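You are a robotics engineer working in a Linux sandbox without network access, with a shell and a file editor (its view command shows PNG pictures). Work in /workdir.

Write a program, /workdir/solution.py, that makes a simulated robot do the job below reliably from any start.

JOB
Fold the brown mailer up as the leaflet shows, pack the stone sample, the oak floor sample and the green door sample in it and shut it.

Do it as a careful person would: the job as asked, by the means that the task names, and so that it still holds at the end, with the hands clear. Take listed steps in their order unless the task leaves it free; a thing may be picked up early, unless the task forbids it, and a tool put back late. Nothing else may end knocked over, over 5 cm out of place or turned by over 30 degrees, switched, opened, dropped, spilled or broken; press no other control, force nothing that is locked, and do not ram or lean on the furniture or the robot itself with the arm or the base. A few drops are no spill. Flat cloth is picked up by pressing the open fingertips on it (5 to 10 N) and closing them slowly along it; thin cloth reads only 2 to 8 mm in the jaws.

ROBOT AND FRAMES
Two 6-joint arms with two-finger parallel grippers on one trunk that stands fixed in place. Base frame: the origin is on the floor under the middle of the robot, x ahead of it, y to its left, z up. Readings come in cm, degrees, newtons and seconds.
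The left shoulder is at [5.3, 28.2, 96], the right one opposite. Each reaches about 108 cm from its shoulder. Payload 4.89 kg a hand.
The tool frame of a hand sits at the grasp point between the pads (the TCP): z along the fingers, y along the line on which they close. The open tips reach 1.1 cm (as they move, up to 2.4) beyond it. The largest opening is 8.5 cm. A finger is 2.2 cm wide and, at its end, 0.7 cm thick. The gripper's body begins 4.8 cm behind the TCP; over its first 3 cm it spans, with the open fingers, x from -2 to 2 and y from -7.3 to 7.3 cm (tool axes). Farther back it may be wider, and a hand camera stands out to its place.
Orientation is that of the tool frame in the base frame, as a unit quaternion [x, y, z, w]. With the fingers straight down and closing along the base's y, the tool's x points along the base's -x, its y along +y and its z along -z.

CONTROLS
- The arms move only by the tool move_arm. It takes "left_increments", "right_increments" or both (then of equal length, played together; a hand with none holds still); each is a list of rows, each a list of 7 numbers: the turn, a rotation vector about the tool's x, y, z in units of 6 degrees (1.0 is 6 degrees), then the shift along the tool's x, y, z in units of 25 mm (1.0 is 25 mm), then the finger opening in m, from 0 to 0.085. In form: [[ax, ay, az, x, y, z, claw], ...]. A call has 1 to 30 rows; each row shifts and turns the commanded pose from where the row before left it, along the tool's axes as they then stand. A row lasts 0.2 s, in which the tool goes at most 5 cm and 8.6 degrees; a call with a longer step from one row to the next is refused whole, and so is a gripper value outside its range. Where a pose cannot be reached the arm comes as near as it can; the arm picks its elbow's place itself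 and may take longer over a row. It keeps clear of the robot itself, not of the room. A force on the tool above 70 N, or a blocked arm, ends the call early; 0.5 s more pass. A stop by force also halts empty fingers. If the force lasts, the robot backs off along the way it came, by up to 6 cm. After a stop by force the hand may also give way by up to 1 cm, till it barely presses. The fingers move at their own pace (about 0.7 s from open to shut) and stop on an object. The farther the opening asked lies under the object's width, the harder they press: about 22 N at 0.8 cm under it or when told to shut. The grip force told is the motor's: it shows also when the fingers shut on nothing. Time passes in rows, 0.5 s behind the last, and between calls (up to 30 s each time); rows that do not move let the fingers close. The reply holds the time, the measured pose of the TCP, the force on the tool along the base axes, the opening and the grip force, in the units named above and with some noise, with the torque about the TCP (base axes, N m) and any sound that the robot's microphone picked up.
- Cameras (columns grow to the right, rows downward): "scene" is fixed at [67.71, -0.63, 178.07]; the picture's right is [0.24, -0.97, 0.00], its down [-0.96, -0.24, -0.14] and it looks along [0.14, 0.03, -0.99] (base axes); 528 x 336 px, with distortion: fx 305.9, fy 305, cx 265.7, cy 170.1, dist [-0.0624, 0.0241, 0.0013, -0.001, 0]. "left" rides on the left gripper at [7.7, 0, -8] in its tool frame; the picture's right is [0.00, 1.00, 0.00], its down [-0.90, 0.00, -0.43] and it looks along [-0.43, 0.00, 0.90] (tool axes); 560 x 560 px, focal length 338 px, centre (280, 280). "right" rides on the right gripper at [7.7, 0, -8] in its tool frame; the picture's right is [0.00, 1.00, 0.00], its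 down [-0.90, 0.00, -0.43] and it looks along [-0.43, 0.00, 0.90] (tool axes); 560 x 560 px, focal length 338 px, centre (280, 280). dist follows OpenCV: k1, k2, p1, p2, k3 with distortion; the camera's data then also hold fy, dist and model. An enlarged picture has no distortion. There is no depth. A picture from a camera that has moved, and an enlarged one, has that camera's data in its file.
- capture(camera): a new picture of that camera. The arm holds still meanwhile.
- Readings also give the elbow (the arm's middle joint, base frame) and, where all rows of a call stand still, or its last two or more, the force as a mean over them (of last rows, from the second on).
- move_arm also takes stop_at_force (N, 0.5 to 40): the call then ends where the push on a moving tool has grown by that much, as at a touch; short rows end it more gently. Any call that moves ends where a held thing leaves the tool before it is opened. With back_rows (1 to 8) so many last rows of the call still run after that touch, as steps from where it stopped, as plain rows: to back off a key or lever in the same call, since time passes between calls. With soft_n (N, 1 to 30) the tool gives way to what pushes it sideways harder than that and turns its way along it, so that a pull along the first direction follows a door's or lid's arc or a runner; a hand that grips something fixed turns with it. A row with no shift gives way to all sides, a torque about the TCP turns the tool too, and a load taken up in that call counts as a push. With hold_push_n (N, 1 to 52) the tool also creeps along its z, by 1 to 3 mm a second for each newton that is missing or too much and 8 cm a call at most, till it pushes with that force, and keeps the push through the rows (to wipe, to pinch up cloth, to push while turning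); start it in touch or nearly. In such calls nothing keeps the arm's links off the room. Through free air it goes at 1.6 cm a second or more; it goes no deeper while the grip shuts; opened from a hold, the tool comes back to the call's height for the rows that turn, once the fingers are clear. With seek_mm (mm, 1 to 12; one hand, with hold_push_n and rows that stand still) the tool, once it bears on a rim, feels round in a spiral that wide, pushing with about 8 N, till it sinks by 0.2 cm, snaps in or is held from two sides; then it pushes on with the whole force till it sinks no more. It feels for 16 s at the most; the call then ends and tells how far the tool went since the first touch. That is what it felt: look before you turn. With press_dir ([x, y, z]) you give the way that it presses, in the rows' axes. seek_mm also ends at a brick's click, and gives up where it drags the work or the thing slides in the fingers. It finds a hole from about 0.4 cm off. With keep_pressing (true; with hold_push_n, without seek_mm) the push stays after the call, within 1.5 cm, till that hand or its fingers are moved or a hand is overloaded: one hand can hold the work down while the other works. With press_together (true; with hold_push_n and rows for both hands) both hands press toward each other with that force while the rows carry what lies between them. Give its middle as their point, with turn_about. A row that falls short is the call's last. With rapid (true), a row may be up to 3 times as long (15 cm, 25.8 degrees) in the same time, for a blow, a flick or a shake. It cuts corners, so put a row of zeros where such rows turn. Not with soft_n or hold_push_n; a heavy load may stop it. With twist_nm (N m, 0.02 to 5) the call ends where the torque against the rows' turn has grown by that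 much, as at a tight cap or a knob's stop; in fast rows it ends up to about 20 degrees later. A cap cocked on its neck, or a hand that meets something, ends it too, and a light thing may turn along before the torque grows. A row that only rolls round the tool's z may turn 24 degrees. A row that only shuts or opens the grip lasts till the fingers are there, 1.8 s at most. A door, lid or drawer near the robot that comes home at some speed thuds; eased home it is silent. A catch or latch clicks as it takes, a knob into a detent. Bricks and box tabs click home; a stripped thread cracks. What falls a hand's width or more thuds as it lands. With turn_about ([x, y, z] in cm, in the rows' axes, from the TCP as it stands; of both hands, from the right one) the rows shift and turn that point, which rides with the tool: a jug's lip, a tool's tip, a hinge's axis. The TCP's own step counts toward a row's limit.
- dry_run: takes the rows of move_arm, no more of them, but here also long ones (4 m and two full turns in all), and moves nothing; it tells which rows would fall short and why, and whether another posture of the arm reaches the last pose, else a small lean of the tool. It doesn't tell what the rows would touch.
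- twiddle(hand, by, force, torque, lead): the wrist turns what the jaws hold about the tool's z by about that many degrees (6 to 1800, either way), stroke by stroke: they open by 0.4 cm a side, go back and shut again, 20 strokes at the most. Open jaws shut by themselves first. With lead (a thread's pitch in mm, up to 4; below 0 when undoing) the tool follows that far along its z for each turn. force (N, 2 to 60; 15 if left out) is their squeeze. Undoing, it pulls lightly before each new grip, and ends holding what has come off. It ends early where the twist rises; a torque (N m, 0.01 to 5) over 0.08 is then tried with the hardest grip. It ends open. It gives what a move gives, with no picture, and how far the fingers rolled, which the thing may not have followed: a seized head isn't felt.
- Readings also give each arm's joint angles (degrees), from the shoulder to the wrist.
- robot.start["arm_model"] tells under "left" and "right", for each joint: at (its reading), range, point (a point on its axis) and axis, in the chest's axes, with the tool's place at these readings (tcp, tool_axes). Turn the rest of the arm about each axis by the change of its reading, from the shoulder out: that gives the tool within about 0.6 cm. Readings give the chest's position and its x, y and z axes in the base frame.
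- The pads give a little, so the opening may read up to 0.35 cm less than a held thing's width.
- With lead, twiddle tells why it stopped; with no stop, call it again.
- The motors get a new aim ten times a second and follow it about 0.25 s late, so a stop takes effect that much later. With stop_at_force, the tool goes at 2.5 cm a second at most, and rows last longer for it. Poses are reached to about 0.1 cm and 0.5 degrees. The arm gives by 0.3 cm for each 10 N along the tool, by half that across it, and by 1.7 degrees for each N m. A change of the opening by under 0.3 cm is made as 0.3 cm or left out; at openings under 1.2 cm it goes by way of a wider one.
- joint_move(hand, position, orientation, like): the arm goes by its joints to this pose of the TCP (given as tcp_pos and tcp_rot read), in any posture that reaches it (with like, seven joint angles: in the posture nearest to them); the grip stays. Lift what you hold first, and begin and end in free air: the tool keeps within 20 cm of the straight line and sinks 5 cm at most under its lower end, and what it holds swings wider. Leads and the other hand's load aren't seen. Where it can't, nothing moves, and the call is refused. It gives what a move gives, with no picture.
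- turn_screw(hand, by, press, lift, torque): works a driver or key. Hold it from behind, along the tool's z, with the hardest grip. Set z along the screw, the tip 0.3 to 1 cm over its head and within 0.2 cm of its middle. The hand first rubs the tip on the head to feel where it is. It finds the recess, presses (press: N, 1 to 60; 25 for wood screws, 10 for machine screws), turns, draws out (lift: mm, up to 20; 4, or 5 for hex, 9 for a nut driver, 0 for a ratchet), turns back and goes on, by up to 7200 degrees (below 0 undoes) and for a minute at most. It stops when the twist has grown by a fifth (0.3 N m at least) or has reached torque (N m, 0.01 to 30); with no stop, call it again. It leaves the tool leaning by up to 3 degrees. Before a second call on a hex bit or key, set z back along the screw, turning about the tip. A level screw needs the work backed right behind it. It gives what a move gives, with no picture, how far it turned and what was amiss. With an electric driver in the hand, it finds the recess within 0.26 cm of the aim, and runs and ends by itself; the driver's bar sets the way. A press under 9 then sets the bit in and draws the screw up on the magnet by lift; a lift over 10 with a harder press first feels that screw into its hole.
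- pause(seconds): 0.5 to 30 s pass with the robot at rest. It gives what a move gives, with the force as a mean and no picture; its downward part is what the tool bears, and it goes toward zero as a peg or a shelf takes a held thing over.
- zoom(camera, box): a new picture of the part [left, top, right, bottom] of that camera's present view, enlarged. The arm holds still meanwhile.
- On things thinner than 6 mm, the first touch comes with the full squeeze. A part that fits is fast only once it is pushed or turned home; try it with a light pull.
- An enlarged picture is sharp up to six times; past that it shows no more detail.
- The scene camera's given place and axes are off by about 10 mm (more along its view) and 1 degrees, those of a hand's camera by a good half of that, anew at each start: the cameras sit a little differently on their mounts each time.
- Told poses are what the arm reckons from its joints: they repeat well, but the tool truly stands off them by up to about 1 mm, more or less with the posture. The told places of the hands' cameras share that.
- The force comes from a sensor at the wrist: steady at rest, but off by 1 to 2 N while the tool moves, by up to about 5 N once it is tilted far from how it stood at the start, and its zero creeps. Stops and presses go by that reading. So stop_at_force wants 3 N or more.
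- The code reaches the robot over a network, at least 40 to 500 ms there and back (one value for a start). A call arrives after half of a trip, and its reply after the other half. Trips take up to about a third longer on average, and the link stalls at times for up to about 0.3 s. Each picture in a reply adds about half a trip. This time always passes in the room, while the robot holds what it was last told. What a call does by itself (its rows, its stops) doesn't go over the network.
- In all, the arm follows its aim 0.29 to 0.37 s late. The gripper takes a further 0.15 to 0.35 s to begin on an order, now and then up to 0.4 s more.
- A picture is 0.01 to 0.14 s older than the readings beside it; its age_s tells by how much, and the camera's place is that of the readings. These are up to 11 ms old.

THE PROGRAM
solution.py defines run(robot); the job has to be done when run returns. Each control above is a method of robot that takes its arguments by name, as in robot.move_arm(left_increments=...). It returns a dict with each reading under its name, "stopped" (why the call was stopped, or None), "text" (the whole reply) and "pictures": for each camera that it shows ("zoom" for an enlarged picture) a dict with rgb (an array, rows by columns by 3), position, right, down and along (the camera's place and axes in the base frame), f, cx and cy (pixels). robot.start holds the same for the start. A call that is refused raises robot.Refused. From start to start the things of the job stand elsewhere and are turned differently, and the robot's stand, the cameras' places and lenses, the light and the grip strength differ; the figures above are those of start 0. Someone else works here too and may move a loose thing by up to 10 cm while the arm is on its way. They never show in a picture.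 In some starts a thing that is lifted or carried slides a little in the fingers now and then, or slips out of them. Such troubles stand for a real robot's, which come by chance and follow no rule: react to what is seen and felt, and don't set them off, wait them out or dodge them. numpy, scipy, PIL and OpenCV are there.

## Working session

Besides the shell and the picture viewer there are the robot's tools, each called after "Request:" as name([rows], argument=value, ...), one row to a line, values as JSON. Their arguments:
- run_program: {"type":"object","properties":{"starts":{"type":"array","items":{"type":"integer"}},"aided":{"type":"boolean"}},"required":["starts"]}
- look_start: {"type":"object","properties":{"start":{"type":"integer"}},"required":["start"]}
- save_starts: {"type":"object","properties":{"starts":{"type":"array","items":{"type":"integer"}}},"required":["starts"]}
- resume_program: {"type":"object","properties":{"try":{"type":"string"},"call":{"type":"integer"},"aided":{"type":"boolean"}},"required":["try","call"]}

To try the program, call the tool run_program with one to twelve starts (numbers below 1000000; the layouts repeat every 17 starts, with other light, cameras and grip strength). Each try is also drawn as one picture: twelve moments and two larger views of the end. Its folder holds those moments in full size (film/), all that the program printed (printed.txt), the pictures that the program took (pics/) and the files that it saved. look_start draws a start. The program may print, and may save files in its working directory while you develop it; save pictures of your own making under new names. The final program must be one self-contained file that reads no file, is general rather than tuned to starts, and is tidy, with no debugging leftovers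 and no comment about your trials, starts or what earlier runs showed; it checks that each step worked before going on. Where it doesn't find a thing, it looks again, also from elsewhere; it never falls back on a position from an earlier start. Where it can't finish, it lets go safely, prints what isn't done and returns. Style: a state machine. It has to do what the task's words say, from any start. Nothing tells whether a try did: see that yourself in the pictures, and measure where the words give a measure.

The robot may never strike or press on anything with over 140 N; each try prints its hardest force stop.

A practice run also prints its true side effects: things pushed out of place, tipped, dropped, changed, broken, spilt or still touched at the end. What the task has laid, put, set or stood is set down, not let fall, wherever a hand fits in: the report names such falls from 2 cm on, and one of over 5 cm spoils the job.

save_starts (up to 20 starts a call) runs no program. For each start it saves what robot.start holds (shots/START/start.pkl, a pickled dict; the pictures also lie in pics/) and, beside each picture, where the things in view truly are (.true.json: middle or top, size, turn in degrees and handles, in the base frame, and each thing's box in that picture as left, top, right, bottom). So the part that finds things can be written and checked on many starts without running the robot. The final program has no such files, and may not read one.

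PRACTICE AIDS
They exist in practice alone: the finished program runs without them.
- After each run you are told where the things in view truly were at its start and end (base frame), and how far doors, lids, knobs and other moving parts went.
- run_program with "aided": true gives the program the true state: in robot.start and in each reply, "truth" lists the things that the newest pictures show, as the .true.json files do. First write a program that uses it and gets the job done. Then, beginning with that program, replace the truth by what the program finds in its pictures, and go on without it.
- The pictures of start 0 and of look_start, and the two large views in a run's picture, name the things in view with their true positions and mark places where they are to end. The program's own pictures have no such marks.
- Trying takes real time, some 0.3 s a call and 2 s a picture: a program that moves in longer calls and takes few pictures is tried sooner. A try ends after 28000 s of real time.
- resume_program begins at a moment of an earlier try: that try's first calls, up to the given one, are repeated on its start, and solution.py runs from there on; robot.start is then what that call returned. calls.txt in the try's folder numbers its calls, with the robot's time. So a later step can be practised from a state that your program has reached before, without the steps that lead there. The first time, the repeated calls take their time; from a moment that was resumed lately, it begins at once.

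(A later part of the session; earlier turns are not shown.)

```bash
cd /workdir; cat src/p1_core.py src/p2_model.py
```

```text
"""Folds a mailer from its flat blank, packs three samples in it and shuts it.

Lengths are in cm, angles in degrees and forces in newtons. The mailer's own frame lies under the
middle of its base, with x along the front wall, y toward the lid and z up. `side` is +1 for the
mailer's right and -1 for its left.
"""
from collections import Counter, namedtuple
from contextlib import suppress

import cv2
import numpy as np
from scipy.spatial.transform import Rotation

X, Y, Z = np.eye(3)
SIDES = {1: 'right', -1: 'left'}
HANDS = ('left', 'right')


class Trouble(Exception):
    """A step did not go as planned."""


# ---------------------------------------------------------------------------------------- geometry

def sin(angle):
    return np.sin(np.radians(angle))


def cos(angle):
    return np.cos(np.radians(angle))


def wrap(angle, period=360):
    return (angle + period / 2) % period - period / 2


def unit(vector):
    return np.asarray(vector, float) / np.linalg.norm(vector)


def heading(azimuth):
    return np.array([cos(azimuth), sin(azimuth), 0.0])


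def rotation(axis, angle):
    cross = np.array([[0, -axis[2], axis[1]], [axis[2], 0, -axis[0]], [-axis[1], axis[0], 0]])
    return np.eye(3) + sin(angle) * cross + (1 - cos(angle)) * cross @ cross


def leaning(lean, azimuth):
    """Finger and camera directions of a hand whose wrist leans toward the azimuth."""
    out = heading(azimuth)
    return -sin(lean) * out - cos(lean) * Z, cos(lean) * out - sin(lean) * Z


PAD_WIDTH, PAD_THICKNESS = 2.2, 0.75


def tip_reach(opening):
    """How far the fingertips stand beyond the TCP."""
    return np.sqrt(5.75 ** 2 - (opening / 2 - 0.57) ** 2) - 3.41


class Pose(namedtuple('Pose', 'point axes opening')):
    """Place of the TCP, axes of the tool and opening of the jaws."""

    def moved(self, shift):
        return self._replace(point=self.point + shift)

    def raised(self, height):
        return self.moved(height * Z)

    def backed(self, distance):
        return self.moved(-distance * self.axes[:, 2])

    def opened(self, opening):
        return self._replace(opening=opening)

    def turned(self, centre, axis, angle):
        turn = rotation(axis, angle)
        return Pose(centre + turn @ (self.point - centre), turn @ self.axes, self.opening)

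    def carried(self, start, end):
        """The pose that stands to the second frame as this one does to the first."""
        return Pose(end.point(start.local(self.point)), end.axes @ start.axes.T @ self.axes, self.opening)


class Frame:
    """An upright frame on the table."""

    def __init__(self, origin, yaw):
        self.origin, self.yaw = np.array(origin, float), wrap(yaw)
        self.axes = rotation(Z, yaw)

    def point(self, local):
        return self.origin + np.asarray(local, float) @ self.axes.T

    def local(self, point):
        return (point - self.origin) @ self.axes

    def toward(self, other, share):
        return Frame(self.origin + share * (other.origin - self.origin),
                     self.yaw + share * wrap(other.yaw - self.yaw))

    def near(self, other, distance, turn):
        return (np.linalg.norm(self.origin - other.origin) < distance
                and abs(wrap(self.yaw - other.yaw)) < turn)

    def rectangle(self, near, far, right, left):
        return self.point([[near, right, 0], [far, right, 0], [far, left, 0], [near, left, 0]])

    def hand(self, tip, along, camera, opening=0.0):
        """The pose with the middle of the fingertips at `tip`."""
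        z = unit(along)
        y = unit(np.cross(z, camera))
        axes = self.axes @ np.column_stack([np.cross(y, z), y, z])
        return Pose(self.point(tip) - tip_reach(opening) * axes[:, 2], axes, opening)

    def finger(self, contact, normal, along, camera):
        """The pose in which the shut fingers touch a face with that normal at `contact`."""
        y = unit(np.cross(along, camera))
        x = np.cross(y, along)
        corner = sum(half * np.clip(axis @ normal / 0.15, -1, 1) * axis
                     for axis, half in ((x, PAD_WIDTH / 2), (y, PAD_THICKNESS)))
        return self.hand(contact + corner, along, camera)


# -------------------------------------------------------------------------------------------- arms

class Arms:
    """Moves both hands along lists of poses and keeps the newest readings."""

    GIVE = np.array([0.015, 0.015, 0.03])

    def __init__(self, robot):
        self.robot, self.reading = robot, robot.start
        self.aim = {hand: self.pose(hand) for hand in HANDS}
        self.clicks = 0

    def pose(self, hand):
        return Pose(np.array(self.reading[hand + '_tcp_pos'], float),
                    Rotation.from_quat(self.reading[hand + '_tcp_rot']).as_matrix(),
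                    float(np.clip(self.width(hand), 0, 8.5)))

    def tip(self, hand):
        pose = self.pose(hand)
        return pose.point + tip_reach(pose.opening) * pose.axes[:, 2]

    def width(self, hand):
        return self.reading[hand + '_gripper_width']

    def force(self, hand):
        return np.array(self.reading[hand + '_wrist_force'], float)

    def call(self, control, **arguments):
        try:
            self.reading = getattr(self.robot, control)(**arguments)
        except self.robot.Refused as refusal:
            raise Trouble(f'a move was refused ({refusal})') from None
        self.clicks += str(self.reading.get('heard')).count('click')

    def wait(self, seconds):
        self.call('pause', seconds=seconds)

    def resync(self, hand):
        """Works out where a hand is aimed from where it is and how far its load bends it."""
        pose = self.pose(hand)
        give = pose.axes @ (self.GIVE * (self.force(hand) @ pose.axes))
        self.aim[hand] = Pose(pose.point - give, pose.axes, self.aim[hand].opening)

    @staticmethod
    def row(start, end):
        turn = Rotation.from_matrix(start.axes.T @ end.axes).as_rotvec(degrees=True)
        shift = (end.point - start.point) @ start.axes
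        return [float(value) for value in (*turn / 6, *shift / 2.5, end.opening / 100)]

    def spread(self, ways, step, turn):
        """Cuts the ways into equally many poses that lie at most a step and a turn apart."""
        length = max(len(way) for way in ways.values())
        tracks = {hand: [self.aim[hand]] for hand in ways}
        for index in range(length):
            legs, count = {}, 1
            for hand, way in ways.items():
                start, end = tracks[hand][-1], way[min(index, len(way) - 1)]
                twist = Rotation.from_matrix(start.axes.T @ end.axes).as_rotvec()
                legs[hand] = start, end, twist
                count = max(count, np.linalg.norm(end.point - start.point) / step,
                            np.degrees(np.linalg.norm(twist)) / turn)
            count = int(np.ceil(count - 1e-6))
            for hand, (start, end, twist) in legs.items():
                for share in np.arange(1, count + 1) / count:
                    tracks[hand].append(Pose(
                        start.point + share * (end.point - start.point),
                        start.axes @ Rotation.from_rotvec(share * twist).as_matrix(), end.opening))
        return tracks

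    def move(self, ways, step=4.0, turn=8.0, loaded=False, touch=False, **options):
        """Takes each hand along its way. With `touch`, a stop by force is expected and returned."""
        for hand in ways:
            if not loaded and np.linalg.norm(self.force(hand)) < 3.5:
                self.aim[hand] = self.pose(hand).opened(self.aim[hand].opening)
        tracks = self.spread(ways, step, turn)
        count = len(next(iter(tracks.values()))) - 1
        for first in range(0, count, 30):
            last = min(count, first + 30)
            rows = {hand + '_increments': [self.row(*track[i:i + 2]) for i in range(first, last)]
                    for hand, track in tracks.items()}
            self.call('move_arm', **rows, **options)
            self.aim.update({hand: track[last] for hand, track in tracks.items()})
            stopped = self.reading['stopped']
            if stopped:
                for hand in HANDS:
                    self.resync(hand)
                if touch and 'left the' not in stopped:
                    return True
                raise Trouble(stopped.split(';')[0])
            self.confirm_arrival(tracks, loaded, 'hold_push_n' in options)
        return False

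    def confirm_arrival(self, hands, loaded, creeping):
        late = [hand for hand in hands if not creeping
                and np.linalg.norm(self.pose(hand).point - self.aim[hand].point)
                > (3.5 if loaded else 1.5) + np.linalg.norm(self.force(hand)) / 20]
        late += [key for key, told in self.reading.items() if 'out of reach' in key and told]
        if late or creeping:
            for hand in hands:
                self.resync(hand)
        if late:
            raise Trouble(f'a hand fell short ({late[0]})')

    def feel(self, ways, **options):
        """A slow move for the last stretch toward things, which ends at any unforeseen contact."""
        self.move(ways, stop_at_force=14, **options)

    def grip(self, hand, opening, rows=1):
        self.move({hand: [self.aim[hand].opened(opening)] * rows}, loaded=True)

    def pressing(self, hands, force):
        """The options of a move that presses straight down; several hands must point down."""
        if len(hands) > 1:
            return {'hold_push_n': force}
        return {'hold_push_n': force, 'press_dir': (-Z @ self.aim[hands[0]].axes).tolist()}

    def press(self, hands, force, rows=3, keep=True):
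        self.move({hand: [self.aim[hand]] * rows for hand in hands}, loaded=True, keep_pressing=keep,
                  **self.pressing(hands, force))

    def lift_off(self, hands, height):
        self.move({hand: [self.aim[hand].raised(height)] for hand in hands}, loaded=True)

    def reaches(self, hand, pose):
        reply = self.robot.dry_run(**{hand + '_increments': [self.row(self.aim[hand], pose)]})
        return 'every row is in reach' in reply['text']


# ------------------------------------------------------------------------------------- the things

CARD = 0.3
BASE_X, BASE_Y, WALL = 9.82, 6.15, 6.31
LID_X, LID_LENGTH = 8.72, 11.97
BLANK_MIDDLE = np.array([0.0, 6.0, 0.0])
SAMPLES = {'stone sample': (7.5, 5.0, 1.8), 'oak floor sample': (9.0, 5.0, 1.6),
           'green door sample': (8.0, 5.0, 1.6)}

Panel = namedtuple('Panel', 'parent crease axis outline')


def cut_blank():
    """The panels of the flat blank, each with the crease by which it hangs on its parent."""
    def panel(parent, crease, axis, outline, mirror=(1, 1)):
        points = np.array(outline) * mirror
        return Panel(parent, np.array([*crease, CARD / 2]), axis,
                     np.column_stack([points, np.full(len(points), CARD / 2)]))

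    def both_halves(half):
        return half + [(-x, y) for x, y in reversed(half)]

    def strip(near, far, half_near, half_far):
        return [(near, -half_near), (far, -half_far), (far, half_far), (near, half_near)]

    ear = [(9.5, 6.35), (14.7, 6.35), (15.1, 6.75), (15.1, 10.6), (13.1, 11.9), (9.5, 12.2)]
    wing = [(8.72, 12.7), (10, 12.95), (11.3, 13.85), (12.7, 15.45), (13.97, 17.95), (13.97, 21.75),
            (8.72, 23.55)]
    panels = {
        'base': panel(None, (0, 0), X, both_halves([(9.82, -6.15), (9.82, 6.15)])),
        'front wall': panel('base', (0, -6.15), -X, both_halves([(9.5, -6.15), (9.5, -12.4)])),
        'back wall': panel('base', (0, 6.15), X, both_halves([(9.5, 6.15), (9.5, 12.46)])),
        'lid': panel('back wall', (0, 12.46), X, both_halves([(8.72, 12.46), (8.72, 24.43)])),
        'tuck flap': panel('lid', (0, 24.43), X,
                           both_halves([(8.2, 24.43), (8.2, 28.3), (7.6, 29.6), (6.4, 30.1)])),
    }
    for side, name in SIDES.items():
        for part, parent, x, outline, end in (
                ('back ear', 'back wall', 9.5, ear, 1),
                ('front ear', 'front wall', 9.5, ear, -1),
                ('lid wing', 'lid', 8.72, wing, 1),
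                ('outer wall', 'base', 9.82, strip(9.82, 16.13, 6.2, 6.2), 1),
                ('wall top', f'{name} outer wall', 16.13, strip(16.13, 16.8, 6.2, 6.2), 1),
                ('inner wall', f'{name} wall top', 16.8, strip(16.8, 22.8, 5.85, 5.55), 1)):
            panels[f'{name} {part}'] = panel(parent, (side * x, 0), -side * Y, outline, (side, end))
    return panels


PANELS = cut_blank()


def both(part, angle):
    return {f'{name} {part}': angle for name in SIDES.values()}


def side_wall_folds(side, outer, top, inner):
    return {f'{SIDES[side]} {part}': angle
            for part, angle in (('outer wall', outer), ('wall top', top), ('inner wall', inner))}


def ear_folds(side, back, front):
    return {f'{SIDES[side]} back ear': back, f'{SIDES[side]} front ear': front}


LID_FLAPS = {'tuck flap': 0, **both('lid wing', 0)}
LIFTED = {'back wall': 64}
CREASED = {'back wall': 88, 'lid': -17, **both('back ear', -43), **LID_FLAPS}
SHUT = {'back wall': 90, 'lid': 91, 'tuck flap': 89, **both('lid wing', 100)}


def placements(frame, folds):
    """Turn and shift that take each panel from the flat blank to its place in the room."""
    placed = {None: (frame.axes, frame.origin)}
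    for name, panel in PANELS.items():
        turn, shift = placed[panel.parent]
        fold = rotation(panel.axis, folds.get(name, 0))
        placed[name] = turn @ fold, turn @ (panel.crease - fold @ panel.crease) + shift
    del placed[None]
    return placed


def outlines(frame, folds):
    return [PANELS[name].outline @ turn.T + shift
            for name, (turn, shift) in placements(frame, folds).items()]


def footprint(name, place):
    length, width, _ = SAMPLES[name]
    return place.rectangle(-length / 2, length / 2, -width / 2, width / 2)
```

```bash
cd /workdir; cat src/p3_vision.py
```

```text
# ------------------------------------------------------------------------------------------ vision

class Grid:
    """A map of a rectangle of the floor plan, with x down its rows and y along its columns."""

    def __init__(self, low, high, cell):
        self.low, self.cell = np.array(low, float), cell
        axes = [np.arange(start, end, cell) for start, end in zip(low, high)]
        self.places = np.stack(np.meshgrid(*axes, indexing='ij'), -1)
        self.shape = self.places.shape[:2]

    def points(self, height):
        return np.dstack([self.places, np.full(self.shape, height)])

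    def cover(self, polygons, margin=0.0):
        return fill(self.shape, [(polygon[:, 1::-1] - self.low[::-1]) / self.cell
                                 for polygon in polygons], margin / self.cell)


def fill(shape, polygons, margin=0.0):
    """The mask of the polygons (given as columns and rows), grown by a margin."""
    mask = np.zeros(shape, np.uint8)
    for polygon in polygons:
        cv2.fillPoly(mask, [np.round(np.clip(polygon, -1e4, 1e4) * 16).astype(np.int32)], 1, shift=4)
    return cv2.distanceTransform(1 - mask, cv2.DIST_L2, 5) <= margin if margin else mask > 0


def sample(image, pixels, outside=np.nan):
    return cv2.remap(image, pixels.astype(np.float32), None, cv2.INTER_LINEAR,
                     borderMode=cv2.BORDER_CONSTANT, borderValue=outside)


class View:
    """A picture, with its colours measured against the blue of the table."""

    CARD_WARMTH = 0.22

    def __init__(self, camera, picture, mounts):
        self.camera, self.mounts = camera, mounts
        self.told_place = np.array(picture['position'], float)
        self.told_axes = np.column_stack([picture[axis] for axis in ('right', 'down', 'along')])
        self.focal = np.array([picture['f'], picture.get('fy') or picture['f']])
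        self.centre = np.array([picture['cx'], picture['cy']])
        self.lens = np.zeros(5) if picture.get('dist') is None else np.array(picture['dist'])
        red, green, blue = cv2.split(cv2.GaussianBlur(np.float32(picture['rgb']), (0, 0), 0.7))
        light = red + green + blue + 10
        warmth, greenness = (red - blue) / light, (green - (red + blue) / 2) / light
        lit = light > 0.5 * np.median(light)
        level = np.percentile(warmth[lit], 8)
        for _ in range(6):
            table = lit & (np.abs(warmth - level) < 0.035)
            level = np.median(warmth[table])
        self.light = light / np.median(light[table])
        self.warmth = (warmth - level) / self.CARD_WARMTH
        self.greenness = (greenness - np.median(greenness[table])) / self.CARD_WARMTH
        self.table = np.float32((np.hypot(self.warmth, self.greenness) < 0.25) & (self.light > 0.25))
        self.card = np.float32((self.warmth > 0.7) & (self.greenness < 0.3) & (self.light > 0.15))

    def stance(self):
        """Place and axes of the camera, corrected for how it sits on its mount."""
        mount = self.mounts[self.camera]
        return (self.told_place + self.told_axes @ mount[3:],
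                self.told_axes @ Rotation.from_rotvec(mount[:3], degrees=True).as_matrix())

    def project(self, points):
        place, axes = self.stance()
        seen = (points - place) @ axes
        x, y = np.moveaxis(seen[..., :2] / np.maximum(seen[..., 2:], 1), -1, 0)
        k1, k2, p1, p2, k3 = self.lens
        r2 = np.minimum(x * x + y * y, 2)
        radial = 1 + r2 * (k1 + r2 * (k2 + r2 * k3))
        return self.centre + self.focal * np.stack(
            [x * radial + 2 * p1 * x * y + p2 * (r2 + 2 * x * x),
             y * radial + 2 * p2 * x * y + p1 * (r2 + 2 * y * y)], -1)

    def shadow(self, points, height):
        """Where the points seem to lie on a level plane."""
        place, _ = self.stance()
        return place + (points - place) * ((height - place[2]) / (points[:, 2:] - place[2]))

    def plan(self, image, grid, height):
        return sample(image, self.project(grid.points(height)), 0)

    def silhouette(self, polygons, margin=0.0):
        return fill(self.light.shape, [self.project(polygon) for polygon in polygons], margin)

    def borders(self, pixels, normals, span):
        """How far along its normal the nearest change from card to table lies from each pixel."""
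        steps = np.arange(-span - 4, span + 5)
        tracks = pixels[:, None] + steps[:, None] * normals[:, None]
        card, table = (sample(mask, tracks, 0) > 0.5 for mask in (self.card, self.table))
        warmth = np.nan_to_num(sample(self.warmth, tracks))
        at = np.arange(4, len(steps) - 4)
        fits = card[:, at - 2] & card[:, at - 3] & table[:, at + 3] & table[:, at + 4]
        middle = (warmth[:, at - 2] + warmth[:, at + 3]) / 2
        above, below = warmth[:, at] - middle, middle - warmth[:, at + 1]
        fits &= (above >= 0) & (below > 0)
        offsets = np.where(fits, steps[at] + above / np.maximum(above + below, 1e-6), np.inf)
        return offsets[np.arange(len(pixels)), np.abs(offsets).argmin(1)]


def rim_points(spacing=0.7):
    """Points along the outline of every panel: panel names, places and directions of the rim."""
    names, points, directions = [], [], []
    for name, panel in PANELS.items():
        for start, end in zip(panel.outline, np.roll(panel.outline, -1, 0)):
            count = int(np.linalg.norm(end - start) / spacing)
            for share in (np.arange(count) + 0.5) / max(count, 1):
                names.append(list(PANELS).index(name))
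                points.append(start + share * (end - start))
                directions.append(unit(end - start))
    return np.array(names), np.array(points), np.array(directions)


RIM_PANEL, RIM_POINT, RIM_DIRECTION = rim_points()
Sighting = namedtuple('Sighting', 'frame folds support')
FOLD_SLACK = {'back wall': 6, 'lid': 8, 'tuck flap': 4, **both('lid wing', 4), **both('back ear', 6)}


class Fit:
    """Lays the mailer's model onto the borders between card and table in some views.

    It adjusts the mailer's place, the folds named in `slack` and, when calibrating, the height of
    the table and the seats of the cameras on their mounts.
    """

    MOUNT_SLACK = {'scene': [0.8] * 3 + [0.8, 0.8, 1.5],
                   'left': [0.5] * 3 + [0.5] * 3, 'right': [0.5] * 3 + [0.5] * 3}

    def __init__(self, views, frame, folds, slack, calibrate=False):
        self.views, self.folds, self.free = views, dict(folds), list(slack)
        self.mounts = views[0].mounts
        self.cameras = sorted({view.camera for view in views}) if calibrate else []
        self.values = np.array([*frame.origin, frame.yaw, *(folds.get(name, 0) for name in slack),
                                *(v for camera in self.cameras for v in self.mounts[camera])])
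        self.slack = np.array([5, 5, 5 if calibrate else 1e-3, 10, *slack.values(),
                               *(v for camera in self.cameras for v in self.MOUNT_SLACK[camera])])
        self.expected = self.values.copy()
        self.expected[4 + len(slack):] = 0

    def adopt(self, values):
        self.frame = Frame(values[:3], values[3])
        self.folds.update(zip(self.free, values[4:]))
        for camera, mount in zip(self.cameras, values[4 + len(self.free):].reshape(-1, 6)):
            self.mounts[camera] = mount
        turns, shifts = map(np.array, zip(*placements(self.frame, self.folds).values()))
        self.turns = turns[RIM_PANEL]
        self.rim = np.einsum('nij,nj->ni', self.turns, RIM_POINT) + shifts[RIM_PANEL]

    def match(self, view, reach):
        """The rim points on the silhouette, their normals in the picture and where they are seen."""
        pixels = view.project(self.rim)
        along = view.project(self.rim + np.einsum('nij,nj->ni', self.turns, RIM_DIRECTION) / 10) - pixels
        normals = along[:, ::-1] * [1, -1] / (np.linalg.norm(along, axis=1, keepdims=True) + 1e-9)
        mask = np.float32(view.silhouette(outlines(self.frame, self.folds)))
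        ahead, behind = (sample(mask, (pixels + way * 2.5 * normals)[None])[0] for way in (1, -1))
        index = np.flatnonzero(np.abs(ahead - behind) > 0.9)
        if not len(index):
            return index, np.zeros((0, 2)), np.zeros(0)
        normals, pixels = normals[index] * np.sign(behind - ahead)[index, None], pixels[index]
        face = view.project(self.rim[index] + self.turns[index, :, 2] * CARD / 2) - pixels
        scale = view.focal[0] / np.linalg.norm(self.frame.origin - view.told_place)
        offsets = view.borders(pixels, normals, max(3, int(reach * scale)))
        offsets -= np.abs((face * normals).sum(1))
        found = np.isfinite(offsets)
        return index[found], normals[found], ((pixels * normals).sum(1) + offsets)[found]

    def errors(self, values, matches):
        self.adopt(values)
        return np.concatenate([(view.project(self.rim[index]) * normals).sum(1) - seen
                               for view, (index, normals, seen) in zip(self.views, matches)])

    def solve(self, reaches=(2.5, 2, 1.5, 1, 0.7, 0.5, 0.4)):
        for reach in reaches:
            self.adopt(self.values)
            matches = [self.match(view, reach) for view in self.views]
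            errors = self.errors(self.values, matches)
            slopes = np.column_stack([(self.errors(self.values + change, matches) - errors) / 0.02
                                      for change in 0.02 * np.eye(len(self.values))]) * self.slack
            start, step = (self.values - self.expected) / self.slack, np.zeros(len(self.values))
            for _ in range(4):
                weights = 0.15 / (1 + ((errors + slopes @ step) / max(1, 2.5 * reach)) ** 2)
                step = -np.linalg.solve((slopes.T * weights) @ slopes + np.eye(len(step)),
                                        (slopes.T * weights) @ errors + start)
            self.values = self.values + step * self.slack
        close = np.abs(self.errors(self.values, matches)) < 1.5
        return Sighting(self.frame, self.folds, int(close.sum()))


class Table:
    """The table top: a frame on its front edge, with x pointing away from the robot."""

    GRID = Grid((35, -85), (150, 85), 0.5)

    def __init__(self, views, height):
        grid = self.GRID
        plans = [view.plan(view.table, grid, height) > 0.5 for view in views]
        tops = [self.largest(plan) for plan in plans]
        edge = np.vstack([self.front_points(view, top, height) for view, top in zip(views, tops)])
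        self.frame = self.front_line(edge, height)
        self.bare = np.any(tops, 0)
        local = self.frame.local(grid.points(height))
        self.bare &= local[..., 0] > 0
        self.depth = np.percentile(local[self.bare, 0], 99.5)
        self.limits = np.percentile(local[self.bare, 1], [0.5, 99.5])

    @staticmethod
    def largest(mask):
        """The large patches of a mask."""
        mask = cv2.morphologyEx(np.uint8(mask), cv2.MORPH_OPEN, np.ones((3, 3), np.uint8))
        count, labels, stats, _ = cv2.connectedComponentsWithStats(mask)
        if count < 2:
            raise Trouble('the table is not in view')
        areas = stats[1:, cv2.CC_STAT_AREA]
        return np.isin(labels, 1 + np.flatnonzero(areas > 0.25 * areas.max()))

    def front_points(self, view, top, height):
        """Places where the blue top borders on the wooden floor on the robot's side."""
        columns = np.flatnonzero(top.any(0))
        points = self.GRID.points(height)[top.argmax(0)[columns], columns]
        pixels = view.project(points)
        per_cm = view.project(points + X) - pixels
        scale = np.linalg.norm(per_cm, axis=1)
        shifts = view.borders(pixels, per_cm / scale[:, None], 4) / scale
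        found = np.isfinite(shifts)
        return points[found] + shifts[found, None] * X

    @staticmethod
    def front_line(points, height):
        if len(points) < 20:
            raise Trouble("the table's edge is not in view")
        x, y = points[:, 0], points[:, 1]
        lines = [(start, slope) for slope in np.arange(-0.3, 0.3, 0.01)
                 for start in np.percentile(x - slope * y, np.arange(5, 100, 10))]
        start, slope = max(lines, key=lambda line: np.sum(np.abs(x - line[0] - line[1] * y) < 0.4))
        for band in (0.7, 0.4, 0.3):
            near = np.abs(x - start - slope * y) < band
            slope, start = np.polyfit(y[near], x[near], 1)
        return Frame([start, 0, height], -np.degrees(np.arctan(slope)))

    def outline(self):
        return self.frame.rectangle(0, self.depth, *self.limits)

    def holds(self, points, margin=0.0):
        x, y, _ = np.moveaxis(self.frame.local(points), -1, 0)
        return ((x > margin) & (x < self.depth - margin)
                & (y > self.limits[0] + margin) & (y < self.limits[1] - margin))


class Eyes:
    """Finds the table, the mailer and the samples."""

    USUAL_TABLE_HEIGHT = 75.0

    def __init__(self, robot):
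        self.robot = robot
        self.mounts = {camera: np.zeros(6) for camera in ('scene', *HANDS)}
        self.height, self.table, self.views = self.USUAL_TABLE_HEIGHT, None, []

    def view(self, camera):
        return View(camera, self.robot.capture(camera=camera)['pictures'][camera], self.mounts)

    def search(self, view, folds, near, turn):
        """The rough place of the mailer, turned by up to `turn` from how it is expected."""
        grid, patch = Grid((25, -85), (150, 85), 1.0), Grid((-34, -34), (34.5, 34.5), 1.0)
        evidence = (view.plan(view.card, grid, self.height) * self.table.holds(grid.points(self.height))
                    - view.plan(view.table, grid, self.height))
        best = -np.inf, None
        for yaw in near.yaw + np.arange(-turn, turn + 1, 4):
            shadows = [view.shadow(outline, self.height) - near.origin
                       for outline in outlines(Frame(near.origin, yaw), folds)]
            scores = cv2.filter2D(np.float32(evidence), -1, np.float32(patch.cover(shadows)),
                                  borderType=cv2.BORDER_CONSTANT)
            if scores.max() > best[0]:
                place = grid.points(self.height).reshape(-1, 3)[scores.argmax()]
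                best = scores.max(), Frame(place, yaw)
        return best[1]

    def first_look(self):
        """The flat blank as the uncorrected scene camera shows it."""
        view = self.view('scene')
        self.table = Table([view], self.height)
        rough = self.search(view, {}, Frame(self.table.frame.point([20, 0, 0]), 0), 180)
        return Fit([view], rough, {}, {}).solve()

    def calibrate(self, views, frame):
        """Corrects the cameras and the table's height, with the flat blank as the pattern."""
        seen = Fit(views, frame, {}, {}, calibrate=True).solve((4, 3, 2.5, 2, 1.5, 1, 0.7, 0.5, 0.4, 0.4))
        self.height = seen.frame.origin[2]
        self.table = Table([view for view in views if view.camera == 'scene'], self.height)
        return seen

    def mailer(self, near, shapes, hands):
        """The mailer as it is now: the best fitting of its possible shapes, wherever it stands."""
        self.views = [self.view(camera) for camera in ('scene', *hands)]
        sightings = []
        for folds in shapes:
            slack = {name: FOLD_SLACK[name] for name in FOLD_SLACK if name in folds}
            for start in (near, self.search(self.views[0], folds, near, 48)):
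                sightings.append(Fit(self.views, start, folds, slack).solve())
        return max(sightings, key=lambda seen: seen.support)

    def shows(self, frame, folds, rather_than):
        """The share of card in the newest views where only the first of two shapes has any."""
        card = table = 0
        for view in self.views:
            area = (view.silhouette(outlines(frame, folds)) & view.silhouette([self.table.outline()])
                    & ~view.silhouette(outlines(frame, rather_than), 4))
            card, table = card + view.card[area].sum(), table + view.table[area].sum()
        return card / (card + table + 30)

    def contents(self, frame):
        """The colours inside the open box, as the newest scene picture shows them."""
        view = self.views[0]
        pixels = view.project(frame.point(Grid((-8.5, -5.5), (8.6, 5.6), 0.5).points(3)))
        return np.dstack([sample(image, pixels) for image in (np.log(view.light), view.warmth, view.greenness)])

    def samples(self, view, frame, folds):
        """The samples that lie in full view on the table, by name."""
        grid, top = Grid((45, -80), (125, 80), 0.2), self.height + 1.7
        other = np.float32((np.hypot(view.warmth, view.greenness) > 0.27) & (view.light > 0.12)
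                           & ~view.silhouette(outlines(frame, folds), 2.5))
        mask = ((view.plan(other, grid, self.height) > 0.5) & (view.plan(other, grid, top) > 0.5)
                & self.table.holds(grid.points(top), 0.8))
        mask = cv2.morphologyEx(np.uint8(mask), cv2.MORPH_OPEN, np.ones((7, 7), np.uint8))
        found = {}
        for contour in cv2.findContours(mask, cv2.RETR_EXTERNAL, cv2.CHAIN_APPROX_NONE)[0]:
            corners = cv2.boxPoints(cv2.minAreaRect(contour))[:, ::-1] * grid.cell + grid.low
            short, long = sorted(np.diff(corners[:3], axis=0), key=np.linalg.norm)
            width, length = np.linalg.norm(short), np.linalg.norm(long)
            if not (3.8 < width < 6.8 and cv2.contourArea(contour) * grid.cell ** 2 > 0.8 * width * length):
                continue
            corners = np.column_stack([corners, np.full(4, top)])
            name = self.sample_name(view, view.silhouette([corners]))
            if name and abs(length - SAMPLES[name][0] - 0.2) < 1.5:
                found[name] = Frame([*corners.mean(0)[:2], self.height],
                                    wrap(np.degrees(np.arctan2(long[1], long[0])), 180))
        return found

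    @staticmethod
    def sample_name(view, area):
        if not area.any():
            return None
        if np.median(view.greenness[area]) > 0.25:
            return 'green door sample'
        if np.median(view.warmth[area]) > 0.72:
            return 'oak floor sample'
        return 'stone sample' if np.median(view.light[area]) > 1.1 else None
```

```bash
cd /workdir; cat src/p4_poses.py; sed -n 1,270p src/p5_bench.py
```

```text
# ------------------------------------------------------------------------- where the hands must be

def mirrored(side, azimuth):
    return azimuth if side > 0 else 180 - azimuth


def peek(frame, azimuth, distance, height, lean):
    """A hand that stands off toward the azimuth and turns its camera on the frame's origin."""
    return frame.hand(distance * heading(azimuth) + height * Z, *leaning(lean, azimuth))


def upright(frame, tip, camera=-Y, opening=0.0):
    return frame.hand(tip, -Z, camera, opening)


GRIP_HEIGHT, LOW_CARRY, HIGH_CARRY = 0.4, 3.2, 8.6


def over_sample(place, height, opening=0.0):
    """Jaws across a sample's width, with their tips at that height when they touch its sides."""
    return upright(place, height * Z, -X, 5).opened(opening)


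def hold_base(box, height):
    return box.hand([1, -4.5, height], *leaning(36, -90))


def behind_back_wall(box, angle, x, radius, lean, azimuth, gap=0.0):
    """A finger on the outer face of the back wall, or of what lies in line with it."""
    along, normal = np.array([0, cos(angle), sin(angle)]), np.array([0, sin(angle), -cos(angle)])
    contact = np.array([x, BASE_Y, CARD / 2]) + radius * along + (CARD / 2 + gap) * normal
    return box.finger(contact, normal, *leaning(lean, azimuth))


def under_wing(box, angle, gap=0.0):
    return behind_back_wall(box, angle, 11.7, 13.3, 60, 55, gap)


def raising_back_wall(box, angle):
    return behind_back_wall(box, angle, np.interp(angle, [60, 110], [7.9, 2.5]),
                            np.interp(angle, [90, 130], [4.5, 5.2]),
                            np.interp(angle, [50, 100, 136], [68, 55, 42]), 62)


def creasing_back_wall(box, angle):
    return behind_back_wall(box, angle, 1.5, 5.4, np.interp(angle, [130, 160], [50, 36]), 80)


def pinch_front_wall(box, x, angle, slant=0, lift=0.0):
    """Jaws across the front wall, which stands at the angle; the wrist slants along the wall."""
    along = np.array([0, -cos(angle), sin(angle)])
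    return box.hand(np.array([x, -BASE_Y, CARD / 2 + lift]) + 2.8 * along,
                    -(cos(slant) * along + sin(slant) * X), np.sign(x) * X)


def hold_front_wall(box, side, angle=90):
    """The hold that leaves the given side free for the other hand."""
    return pinch_front_wall(box, -6.0 * side, angle, lift=0.05)


def on_ear(box, side, end, angle, gap=0.0):
    """A finger on the outer face of an ear; `end` is +1 at the back wall and -1 at the front."""
    along = np.array([side * cos(angle), -end * sin(angle), 0])
    normal = np.array([side * sin(angle), end * cos(angle), 0])
    root = np.array([9.5 * side, BASE_Y + 0.2, 2.3] if end > 0 else [9.5 * side, -BASE_Y, 2.6])
    contact = root + 4.2 * along + (CARD / 2 + gap) * normal
    if end < 0:
        return box.finger(contact, normal, leaning(10, mirrored(side, 0))[0], -Y)
    lean = np.interp(angle, [-45, 0, 60, 170], [49, 38, 30, 24])
    azimuth = np.interp(angle, [-45, 0, 60, 120, 170], [25, 5, -15, -45, -70])
    return box.finger(contact, normal, *leaning(lean, mirrored(side, azimuth)))


def beside(box, side, x, z, lean, opening):
    """Jaws that open across a side wall, with the back of the inner fingertip at x and z."""
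    half = opening / 2 + PAD_THICKNESS
    return box.hand([side * (x + half * cos(lean)), 0, z - half * sin(lean)],
                    leaning(lean, mirrored(side, 0))[0], -Y, opening)


def under_side_flap(box, side, angle, opening=0.0):
    return beside(box, side, BASE_X + 11 * cos(angle) + CARD / 2 * sin(angle),
                  CARD / 2 + 11 * sin(angle) - CARD / 2 * cos(angle),
                  np.interp(angle, [30, 80], [40, 0]), opening)


def raising_outer_wall(box, side, angle):
    """The outer pad on a side wall whose inner wall is bent already and passes between the jaws."""
    lean, span = np.interp(angle, [30, 90], [60, 20]), 5 + PAD_THICKNESS
    return beside(box, side, BASE_X + 5.2 * cos(angle) + CARD / 2 * sin(angle) - span * cos(lean),
                  CARD / 2 + 5.2 * sin(angle) - CARD / 2 * cos(angle) + span * sin(lean), lean, 5)


def rolling_inner_wall(box, side, angle):
    return beside(box, side, BASE_X - 0.67 * sin(angle / 2) - 4.2 * sin(angle) + CARD / 2 * cos(angle),
                  WALL + CARD / 2 + 0.67 * cos(angle / 2) + 4.2 * cos(angle) + CARD / 2 * sin(angle), 0, 5)


LID_HINGE = np.array([0, BASE_Y, WALL + CARD / 2])
LID_OPEN, WING_GRIP, WING_SLANT = 108, 7.4, 25

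# Depth, opening and gap behind the lid, as the jaws go over a bent wing.
FORK_STAGES = ((-5.5, 4.1, 0.6), (0, 4.1, 0.6), (2, 4.1, 0.5), (2.6, 3, 0.3), (3, 1.6, 0.1))

# Rise of the lid, bend of the tuck flap and the finger's distance from its crease, as the lid shuts.
TUCK_STAGES = ((45, 0, 4.3), (45, 25, 4.3), (45, 50, 4.3), (44, 70, 4.3), (42, 92, 4.3), (38, 122, 4.1),
               (32, 126, 3.9), (27, 127, 3.7), (21, 122, 3.1))


def lid_axes(rise):
    """Directions from the hinge along the lid and out of its inner face; it is shut at rise 0."""
    return np.array([0, -cos(rise), sin(rise)]), np.array([0, -sin(rise), -cos(rise)])


def pinch_wing(box, side, angle):
    along, inward = lid_axes(LID_OPEN)
    out = side * cos(angle) * X + sin(angle) * inward
    return box.hand(LID_HINGE + WING_GRIP * along + side * LID_X * X + 2.2 * out,
                    -(cos(WING_SLANT) * out + sin(WING_SLANT) * along), -along)


def fork_lid(box, side, depth, opening, behind, rise=LID_OPEN):
    """Jaws astride the lid's side edge, `depth` past it, with the rear pad `behind` the lid."""
    along, inward = lid_axes(rise)
    tip = (LID_HINGE + WING_GRIP * along + side * (LID_X - depth) * X
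           + (opening / 2 - behind - CARD / 2) * inward)
    return box.hand(tip, -(side * cos(WING_SLANT) * X + sin(WING_SLANT) * along), -along, opening)


def hold_lid(box, side, rise=LID_OPEN):
    return fork_lid(box, side, 3, 2 * CARD, 0, rise).opened(0)


def on_tuck(box, rise, angle, radius, gap=0.0):
    along, inward = lid_axes(rise)
    normal = sin(angle) * along - cos(angle) * inward
    contact = (LID_HINGE + LID_LENGTH * along + radius * (cos(angle) * along + sin(angle) * inward)
               - 2 * X + (CARD / 2 + gap) * normal)
    return box.finger(contact, normal, *leaning(np.interp(angle, [0, 100], [0, 30]), -90))


def on_lid(box, rise, gap=0.0):
    along, inward = lid_axes(rise)
    return box.finger(LID_HINGE + 10 * along - (CARD / 2 + gap) * inward, -inward, *leaning(20, -90))


# ------------------------------------------------------------------------------------------- skills

class Bench:
    """The arms, the eyes and what is known about the things on the table."""

    def __init__(self, robot):
        self.arms, self.eyes = Arms(robot), Eyes(robot)
        self.box, self.folds = None, {}
        self.samples, self.packed, self.load = {}, [], None

    # -- places

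    def on_table(self, x, y, yaw=0):
        table = self.eyes.table.frame
        return Frame(table.point([x, y, 0]), table.yaw + yaw)

    def edge_place(self):
        """Where one end of both long walls juts out over the table's edge."""
        return self.on_table(5.2, 1, 180)

    def turning_place(self, yaw):
        return Frame(self.on_table(11, -5).origin - rotation(Z, yaw) @ BLANK_MIDDLE, yaw)

    def work_place(self, inset=6.8):
        """Where the front wall faces the robot and both hands get to every side."""
        return self.on_table(max(inset, 67 - self.eyes.table.frame.origin[0]), 3, -90)

    def at_edge(self, leeway=1.0):
        goal = self.edge_place()
        return (goal.near(self.box, 2.5 * leeway, 3.5 * leeway)
                and abs(goal.local(self.box.origin)[0]) < 0.45 * leeway)

    def work_area(self):
        """Outlines of the mailer and of the room that it and the hands need at the work place."""
        work = self.work_place()
        return [work.rectangle(-27, 27, -10, 7), work.rectangle(-20, 20, -12, 24),
                *outlines(self.box, self.folds)]

    def swept_area(self):
        """Outlines of all the places where the blank will pass on its way to the work place."""
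        edge, work = self.edge_place(), self.work_place()
        first, turn = self.turning_place(self.box.yaw), wrap(edge.yaw - self.box.yaw)
        polygons = self.work_area()
        for share in np.linspace(0, 1, 15):
            for frame in (self.box.toward(first, share), self.turning_place(self.box.yaw + share * turn),
                          self.turning_place(edge.yaw).toward(edge, share)):
                polygons += outlines(frame, {})
            polygons += outlines(edge.toward(work, share), CREASED)
        return polygons

    def free_spot(self, name, area):
        """The nearest place for a sample that is clear of the area and of the other samples."""
        grid, origin = Table.GRID, self.samples[name].origin
        points = grid.points(self.eyes.height)
        free = (~grid.cover(area, 8.5) & self.eyes.table.holds(points, 8) & (points[..., 0] < 86)
                & (points[..., 1] * origin[1] > 0) & (np.abs(points[..., 1]) < 52))
        for other in self.samples.keys() - {name}:
            free &= np.linalg.norm(points - self.samples[other].origin, axis=-1) > 13.5
        if not free.any():
            raise Trouble(f'there is no room for the {name}')
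        return Frame(min(points[free], key=lambda point: np.linalg.norm(point - origin)), 0)

    # -- getting clear

    def rest(self, *hands):
        """Takes the hands out of the way, to where their cameras see the mailer from the sides."""
        middle = Frame(self.on_table(8, 0).origin, 0)
        poses = {hand: peek(middle, 108 if hand == 'left' else -108, 32.5, 36, 32) for hand in hands}
        ways = {hand: [pose] for hand, pose in poses.items()
                if np.linalg.norm(self.arms.pose(hand).point - pose.point) > 1}
        if ways:
            self.arms.move(ways, step=5, turn=8.5)

    def let_go(self):
        """Puts a held sample back, opens the jaws and draws both hands away."""
        arms, safe_height = self.arms, self.eyes.height + 28
        with suppress(Trouble):
            self.put_back()
        self.load = None
        for hand in HANDS:
            with suppress(Trouble):
                arms.resync(hand)
                if arms.width(hand) > CARD / 2:
                    arms.grip(hand, min(arms.width(hand) + 2.5, 8.5), rows=4)
                if arms.tip(hand)[2] < safe_height:
                    clear = arms.aim[hand].backed(9)
                    arms.move({hand: [clear, clear.raised(max(0, safe_height - clear.point[2]))]},
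                              step=2.5, loaded=True)
        if self.eyes.table:
            with suppress(Trouble):
                self.rest(*HANDS)

    # -- looking

    def look(self, *other_shapes):
        """Finds the mailer anew, in the shape that it should have or in one of the others."""
        self.rest(*HANDS)
        seen = self.eyes.mailer(self.box, (self.folds, *other_shapes), HANDS)
        if seen.support < 40:
            raise Trouble('the mailer is not to be seen')
        self.box, self.folds = seen.frame, seen.folds
        return self.box

    def confirm_place(self, free_hand=None, held_folds=()):
        """Makes sure that the mailer did not move while a hand was on its way to it."""
        hands, leeway = ([free_hand], 1) if free_hand else ([], 2.5)
        seen = self.eyes.mailer(self.box, [{**self.folds, **dict(held_folds)}], hands)
        if not seen.frame.near(self.box, 0.9 * leeway, 3.5 * leeway):
            self.box = seen.frame
            raise Trouble('the mailer has moved')

    def still_shows(self, folds):
        """Whether the last look found card where it would be only if those folds applied."""
        return self.eyes.shows(self.box, {**self.folds, **folds}, self.folds) > 0.5

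    def lid_rise(self):
        """Looks how far the lid, with its wings folded, stands open: 0 if it is shut."""
        self.folds = shut = {**self.folds, **SHUT}
        self.look(*({**shut, 'lid': lid, 'tuck flap': tuck} for lid, tuck in ((-15, 0), (15, 0), (52, 50))))
        if self.eyes.shows(self.box, self.folds, shut) < 0.5:
            return 0
        return 180 - self.folds['back wall'] - self.folds['lid']

    def spot_samples(self, camera):
        seen = self.eyes.samples(self.eyes.view(camera), self.box, self.folds)
        return {name: place for name, place in seen.items() if name not in self.packed}

    def find_sample(self, name):
        """Looks from above, then with the hands' cameras from one place after another."""
        self.rest(*HANDS)
        seen = self.spot_samples('scene')
        for x, y in ((8, 36), (8, -36), (22, 28), (22, -28), (-4, 44), (-4, -44), (6, 20), (6, -16)):
            if name in seen:
                break
            hand = 'left' if y > 0 else 'right'
            self.arms.move({hand: [self.on_table(x, y).hand(38 * Z, *leaning(10, 180), 8.5)]})
            seen.update(self.spot_samples(hand))
            self.rest(hand)
        self.samples.update(seen)
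        if name not in seen:
            raise Trouble(f'the {name} is not to be seen')
        return seen[name]

    def sight(self, name, hand, tolerance):
        """The place of a sample as the hand above it sees it."""
        place, seen = self.samples[name], self.spot_samples(hand).get(name)
        if seen is None or np.linalg.norm(seen.origin - place.origin) > tolerance:
            raise Trouble(f'the {name} is not where it was')
        self.samples[name] = Frame(seen.origin, place.yaw + wrap(seen.yaw - place.yaw, 180))
        return self.samples[name]

    # -- handling the samples

    def hemmed_in(self, name):
        """Whether another sample or a standing wall is where the open hand must go."""
        cover, place = Table.GRID.cover, self.samples[name]
        others = [footprint(other, self.samples[other]) for other in self.samples.keys() - {name}]
        walls = outlines(self.box, self.folds) if self.folds else []
        return ((cover([place.rectangle(-1.2, 1.2, -4.7, 4.7)]) & cover(others)).any()
                or (cover([place.rectangle(-10, 5.5, -8, 8)]) & cover(walls)).any())

    def draw_out(self, name, hand):
        """Presses a slanted finger on a sample that cannot be gripped and draws it to a free spot."""
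        arms, place = self.arms, Frame(self.samples[name].origin, 0)
        shift = self.free_spot(name, self.work_area()).origin - place.origin
        top = place.finger(SAMPLES[name][2] * Z, Z, *leaning(33, 180))
        arms.move({hand: [top.raised(24).moved(-10 * X), top.raised(3)]}, step=3)
        if not arms.move({hand: [top.raised(-0.7)]}, step=0.5, touch=True, stop_at_force=4):
            raise Trouble(f'the {name} was missed')
        arms.press([hand], 7)
        arms.move({hand: [arms.aim[hand].moved(shift)]}, step=1.2, loaded=True, **arms.pressing([hand], 7))
        arms.lift_off([hand], 24)

    def pick(self, name):
        """Takes a sample across its width and lifts it a little. Returns the hand."""
        arms = self.arms
        for _ in range(4):
            place = self.find_sample(name)
            hand = 'left' if place.origin[1] > 0 else 'right'
            if not self.hemmed_in(name) and arms.reaches(hand, over_sample(place, 13)):
                break
            self.draw_out(name, hand)
        else:
            raise Trouble(f'the {name} is out of reach')
        arms.move({hand: [over_sample(place, 26, 8.5).moved(min(0, 82 - place.origin[0]) * X),
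                          over_sample(place, 11, 8.5)]})
        arms.move({hand: [over_sample(self.sight(name, hand, 3), 3.4, 7.8)]}, step=3)
        arms.feel({hand: [over_sample(self.sight(name, hand, 0.8), GRIP_HEIGHT, 7.8)]})
        place = self.sight(name, hand, 0.6)
        arms.grip(hand, 0)
        self.load = name, hand
        self.confirm_load()
        arms.move({hand: [over_sample(place, LOW_CARRY)]}, step=2)
        return hand

    def confirm_load(self):
        name, hand = self.load
        if abs(self.arms.width(hand) - SAMPLES[name][1]) > 0.4:
            raise Trouble(f'the {name} is not in the hand')

    def set_down(self, place, level=0.0):
        """Lowers the held sample until it bears, at about that level, and lets go."""
        arms, (name, hand) = self.arms, self.load
        self.confirm_load()
        arms.feel({hand: [over_sample(place, level + 2)]})
        if not arms.move({hand: [over_sample(place, 0)]}, step=0.3, touch=True, stop_at_force=4):
            raise Trouble(f'the {name} found nothing to rest on')
        self.confirm_load()
        arms.move({hand: [arms.pose(hand).opened(6.6)] * 3})
        self.load = None
        arms.move({hand: [over_sample(place, 14, 6.6)]})

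    def put_back(self):
        """Takes a sample that is still in the hand back to where it lay."""
        if self.load:
            arms, (name, hand) = self.arms, self.load
            arms.wait(0.5)
            self.confirm_load()
            arms.resync(hand)
            here, back = arms.aim[hand], over_sample(self.samples[name], LOW_CARRY)
            way = [back]
            if abs(self.box.local(here.point)[0]) < 16 and self.folds:
                over_wall = here.raised(over_sample(self.box, HIGH_CARRY).point[2] - here.point[2])
                outward = np.sign(self.box.local(back.point)[0]) * self.box.axes[:, 0]
                outside = over_wall.moved((25 - (here.point - self.box.origin) @ outward) * outward)
                way = [over_wall, outside, outside.raised(LOW_CARRY - HIGH_CARRY), back]
            arms.move({hand: way}, step=2.5, loaded=True)
            self.set_down(self.samples[name])

    def lay_in(self, name):
        """Lays a sample in the middle of the box, on top of those that are in."""
        arms, box, hand = self.arms, self.box, self.pick(name)
        side = 1 if hand == 'right' else -1
        lying = self.samples[name]
        wide = side * max(0, 25 - side * box.local(lying.origin)[0]) * box.axes[:, 0]

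        def across(x):
            return Frame(box.point([x * side, 0.3, 0]), box.yaw + 90)

        arms.move({hand: [over_sample(lying, LOW_CARRY).moved(wide), over_sample(across(23), LOW_CARRY),
                          over_sample(across(17), LOW_CARRY)]}, step=3)
        self.confirm_place(SIDES[-side])
        self.confirm_load()
        arms.move({hand: [over_sample(across(x), HIGH_CARRY) for x in (16, 0)]})
        self.set_down(across(0), CARD + sum(SAMPLES[below][2] for below in self.packed))
        arms.move({hand: [upright(box, [18 * side, -5, 18], opening=5)]})

    # -- moving the mailer

    def slide(self, shift, turn):
        """Shifts and turns the flat blank under a finger of each hand."""
        arms, middle = self.arms, self.box.point(BLANK_MIDDLE)
        sweep = np.clip(1.25 * turn + 2 * np.sign(turn), -60, 60)
        ahead, aside = (0, 11) if turn else (-4.5, 9.8)
        ahead = max(ahead, 3 - self.eyes.table.frame.local(middle + shift)[0])

        def fingers(shares, height):
            frames = [Frame(middle + 1.05 * share * shift, sweep * (share - 0.5)) for share in shares]
            return {hand: [upright(frame, [ahead, side * aside, height], -X) for frame in frames]
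                    for hand, side in (('left', 1), ('right', -1))}

        arms.move(fingers([0], 18), step=5)
        arms.move(fingers([0], 3))
        arms.feel(fingers([0], 0.7))
        self.confirm_place()
        arms.press(HANDS, 18)
        arms.move(fingers(np.linspace(0, 1, 7)[1:], 0.7), step=1.2, loaded=True, hold_push_n=18)
        arms.lift_off(HANDS, 12)
```

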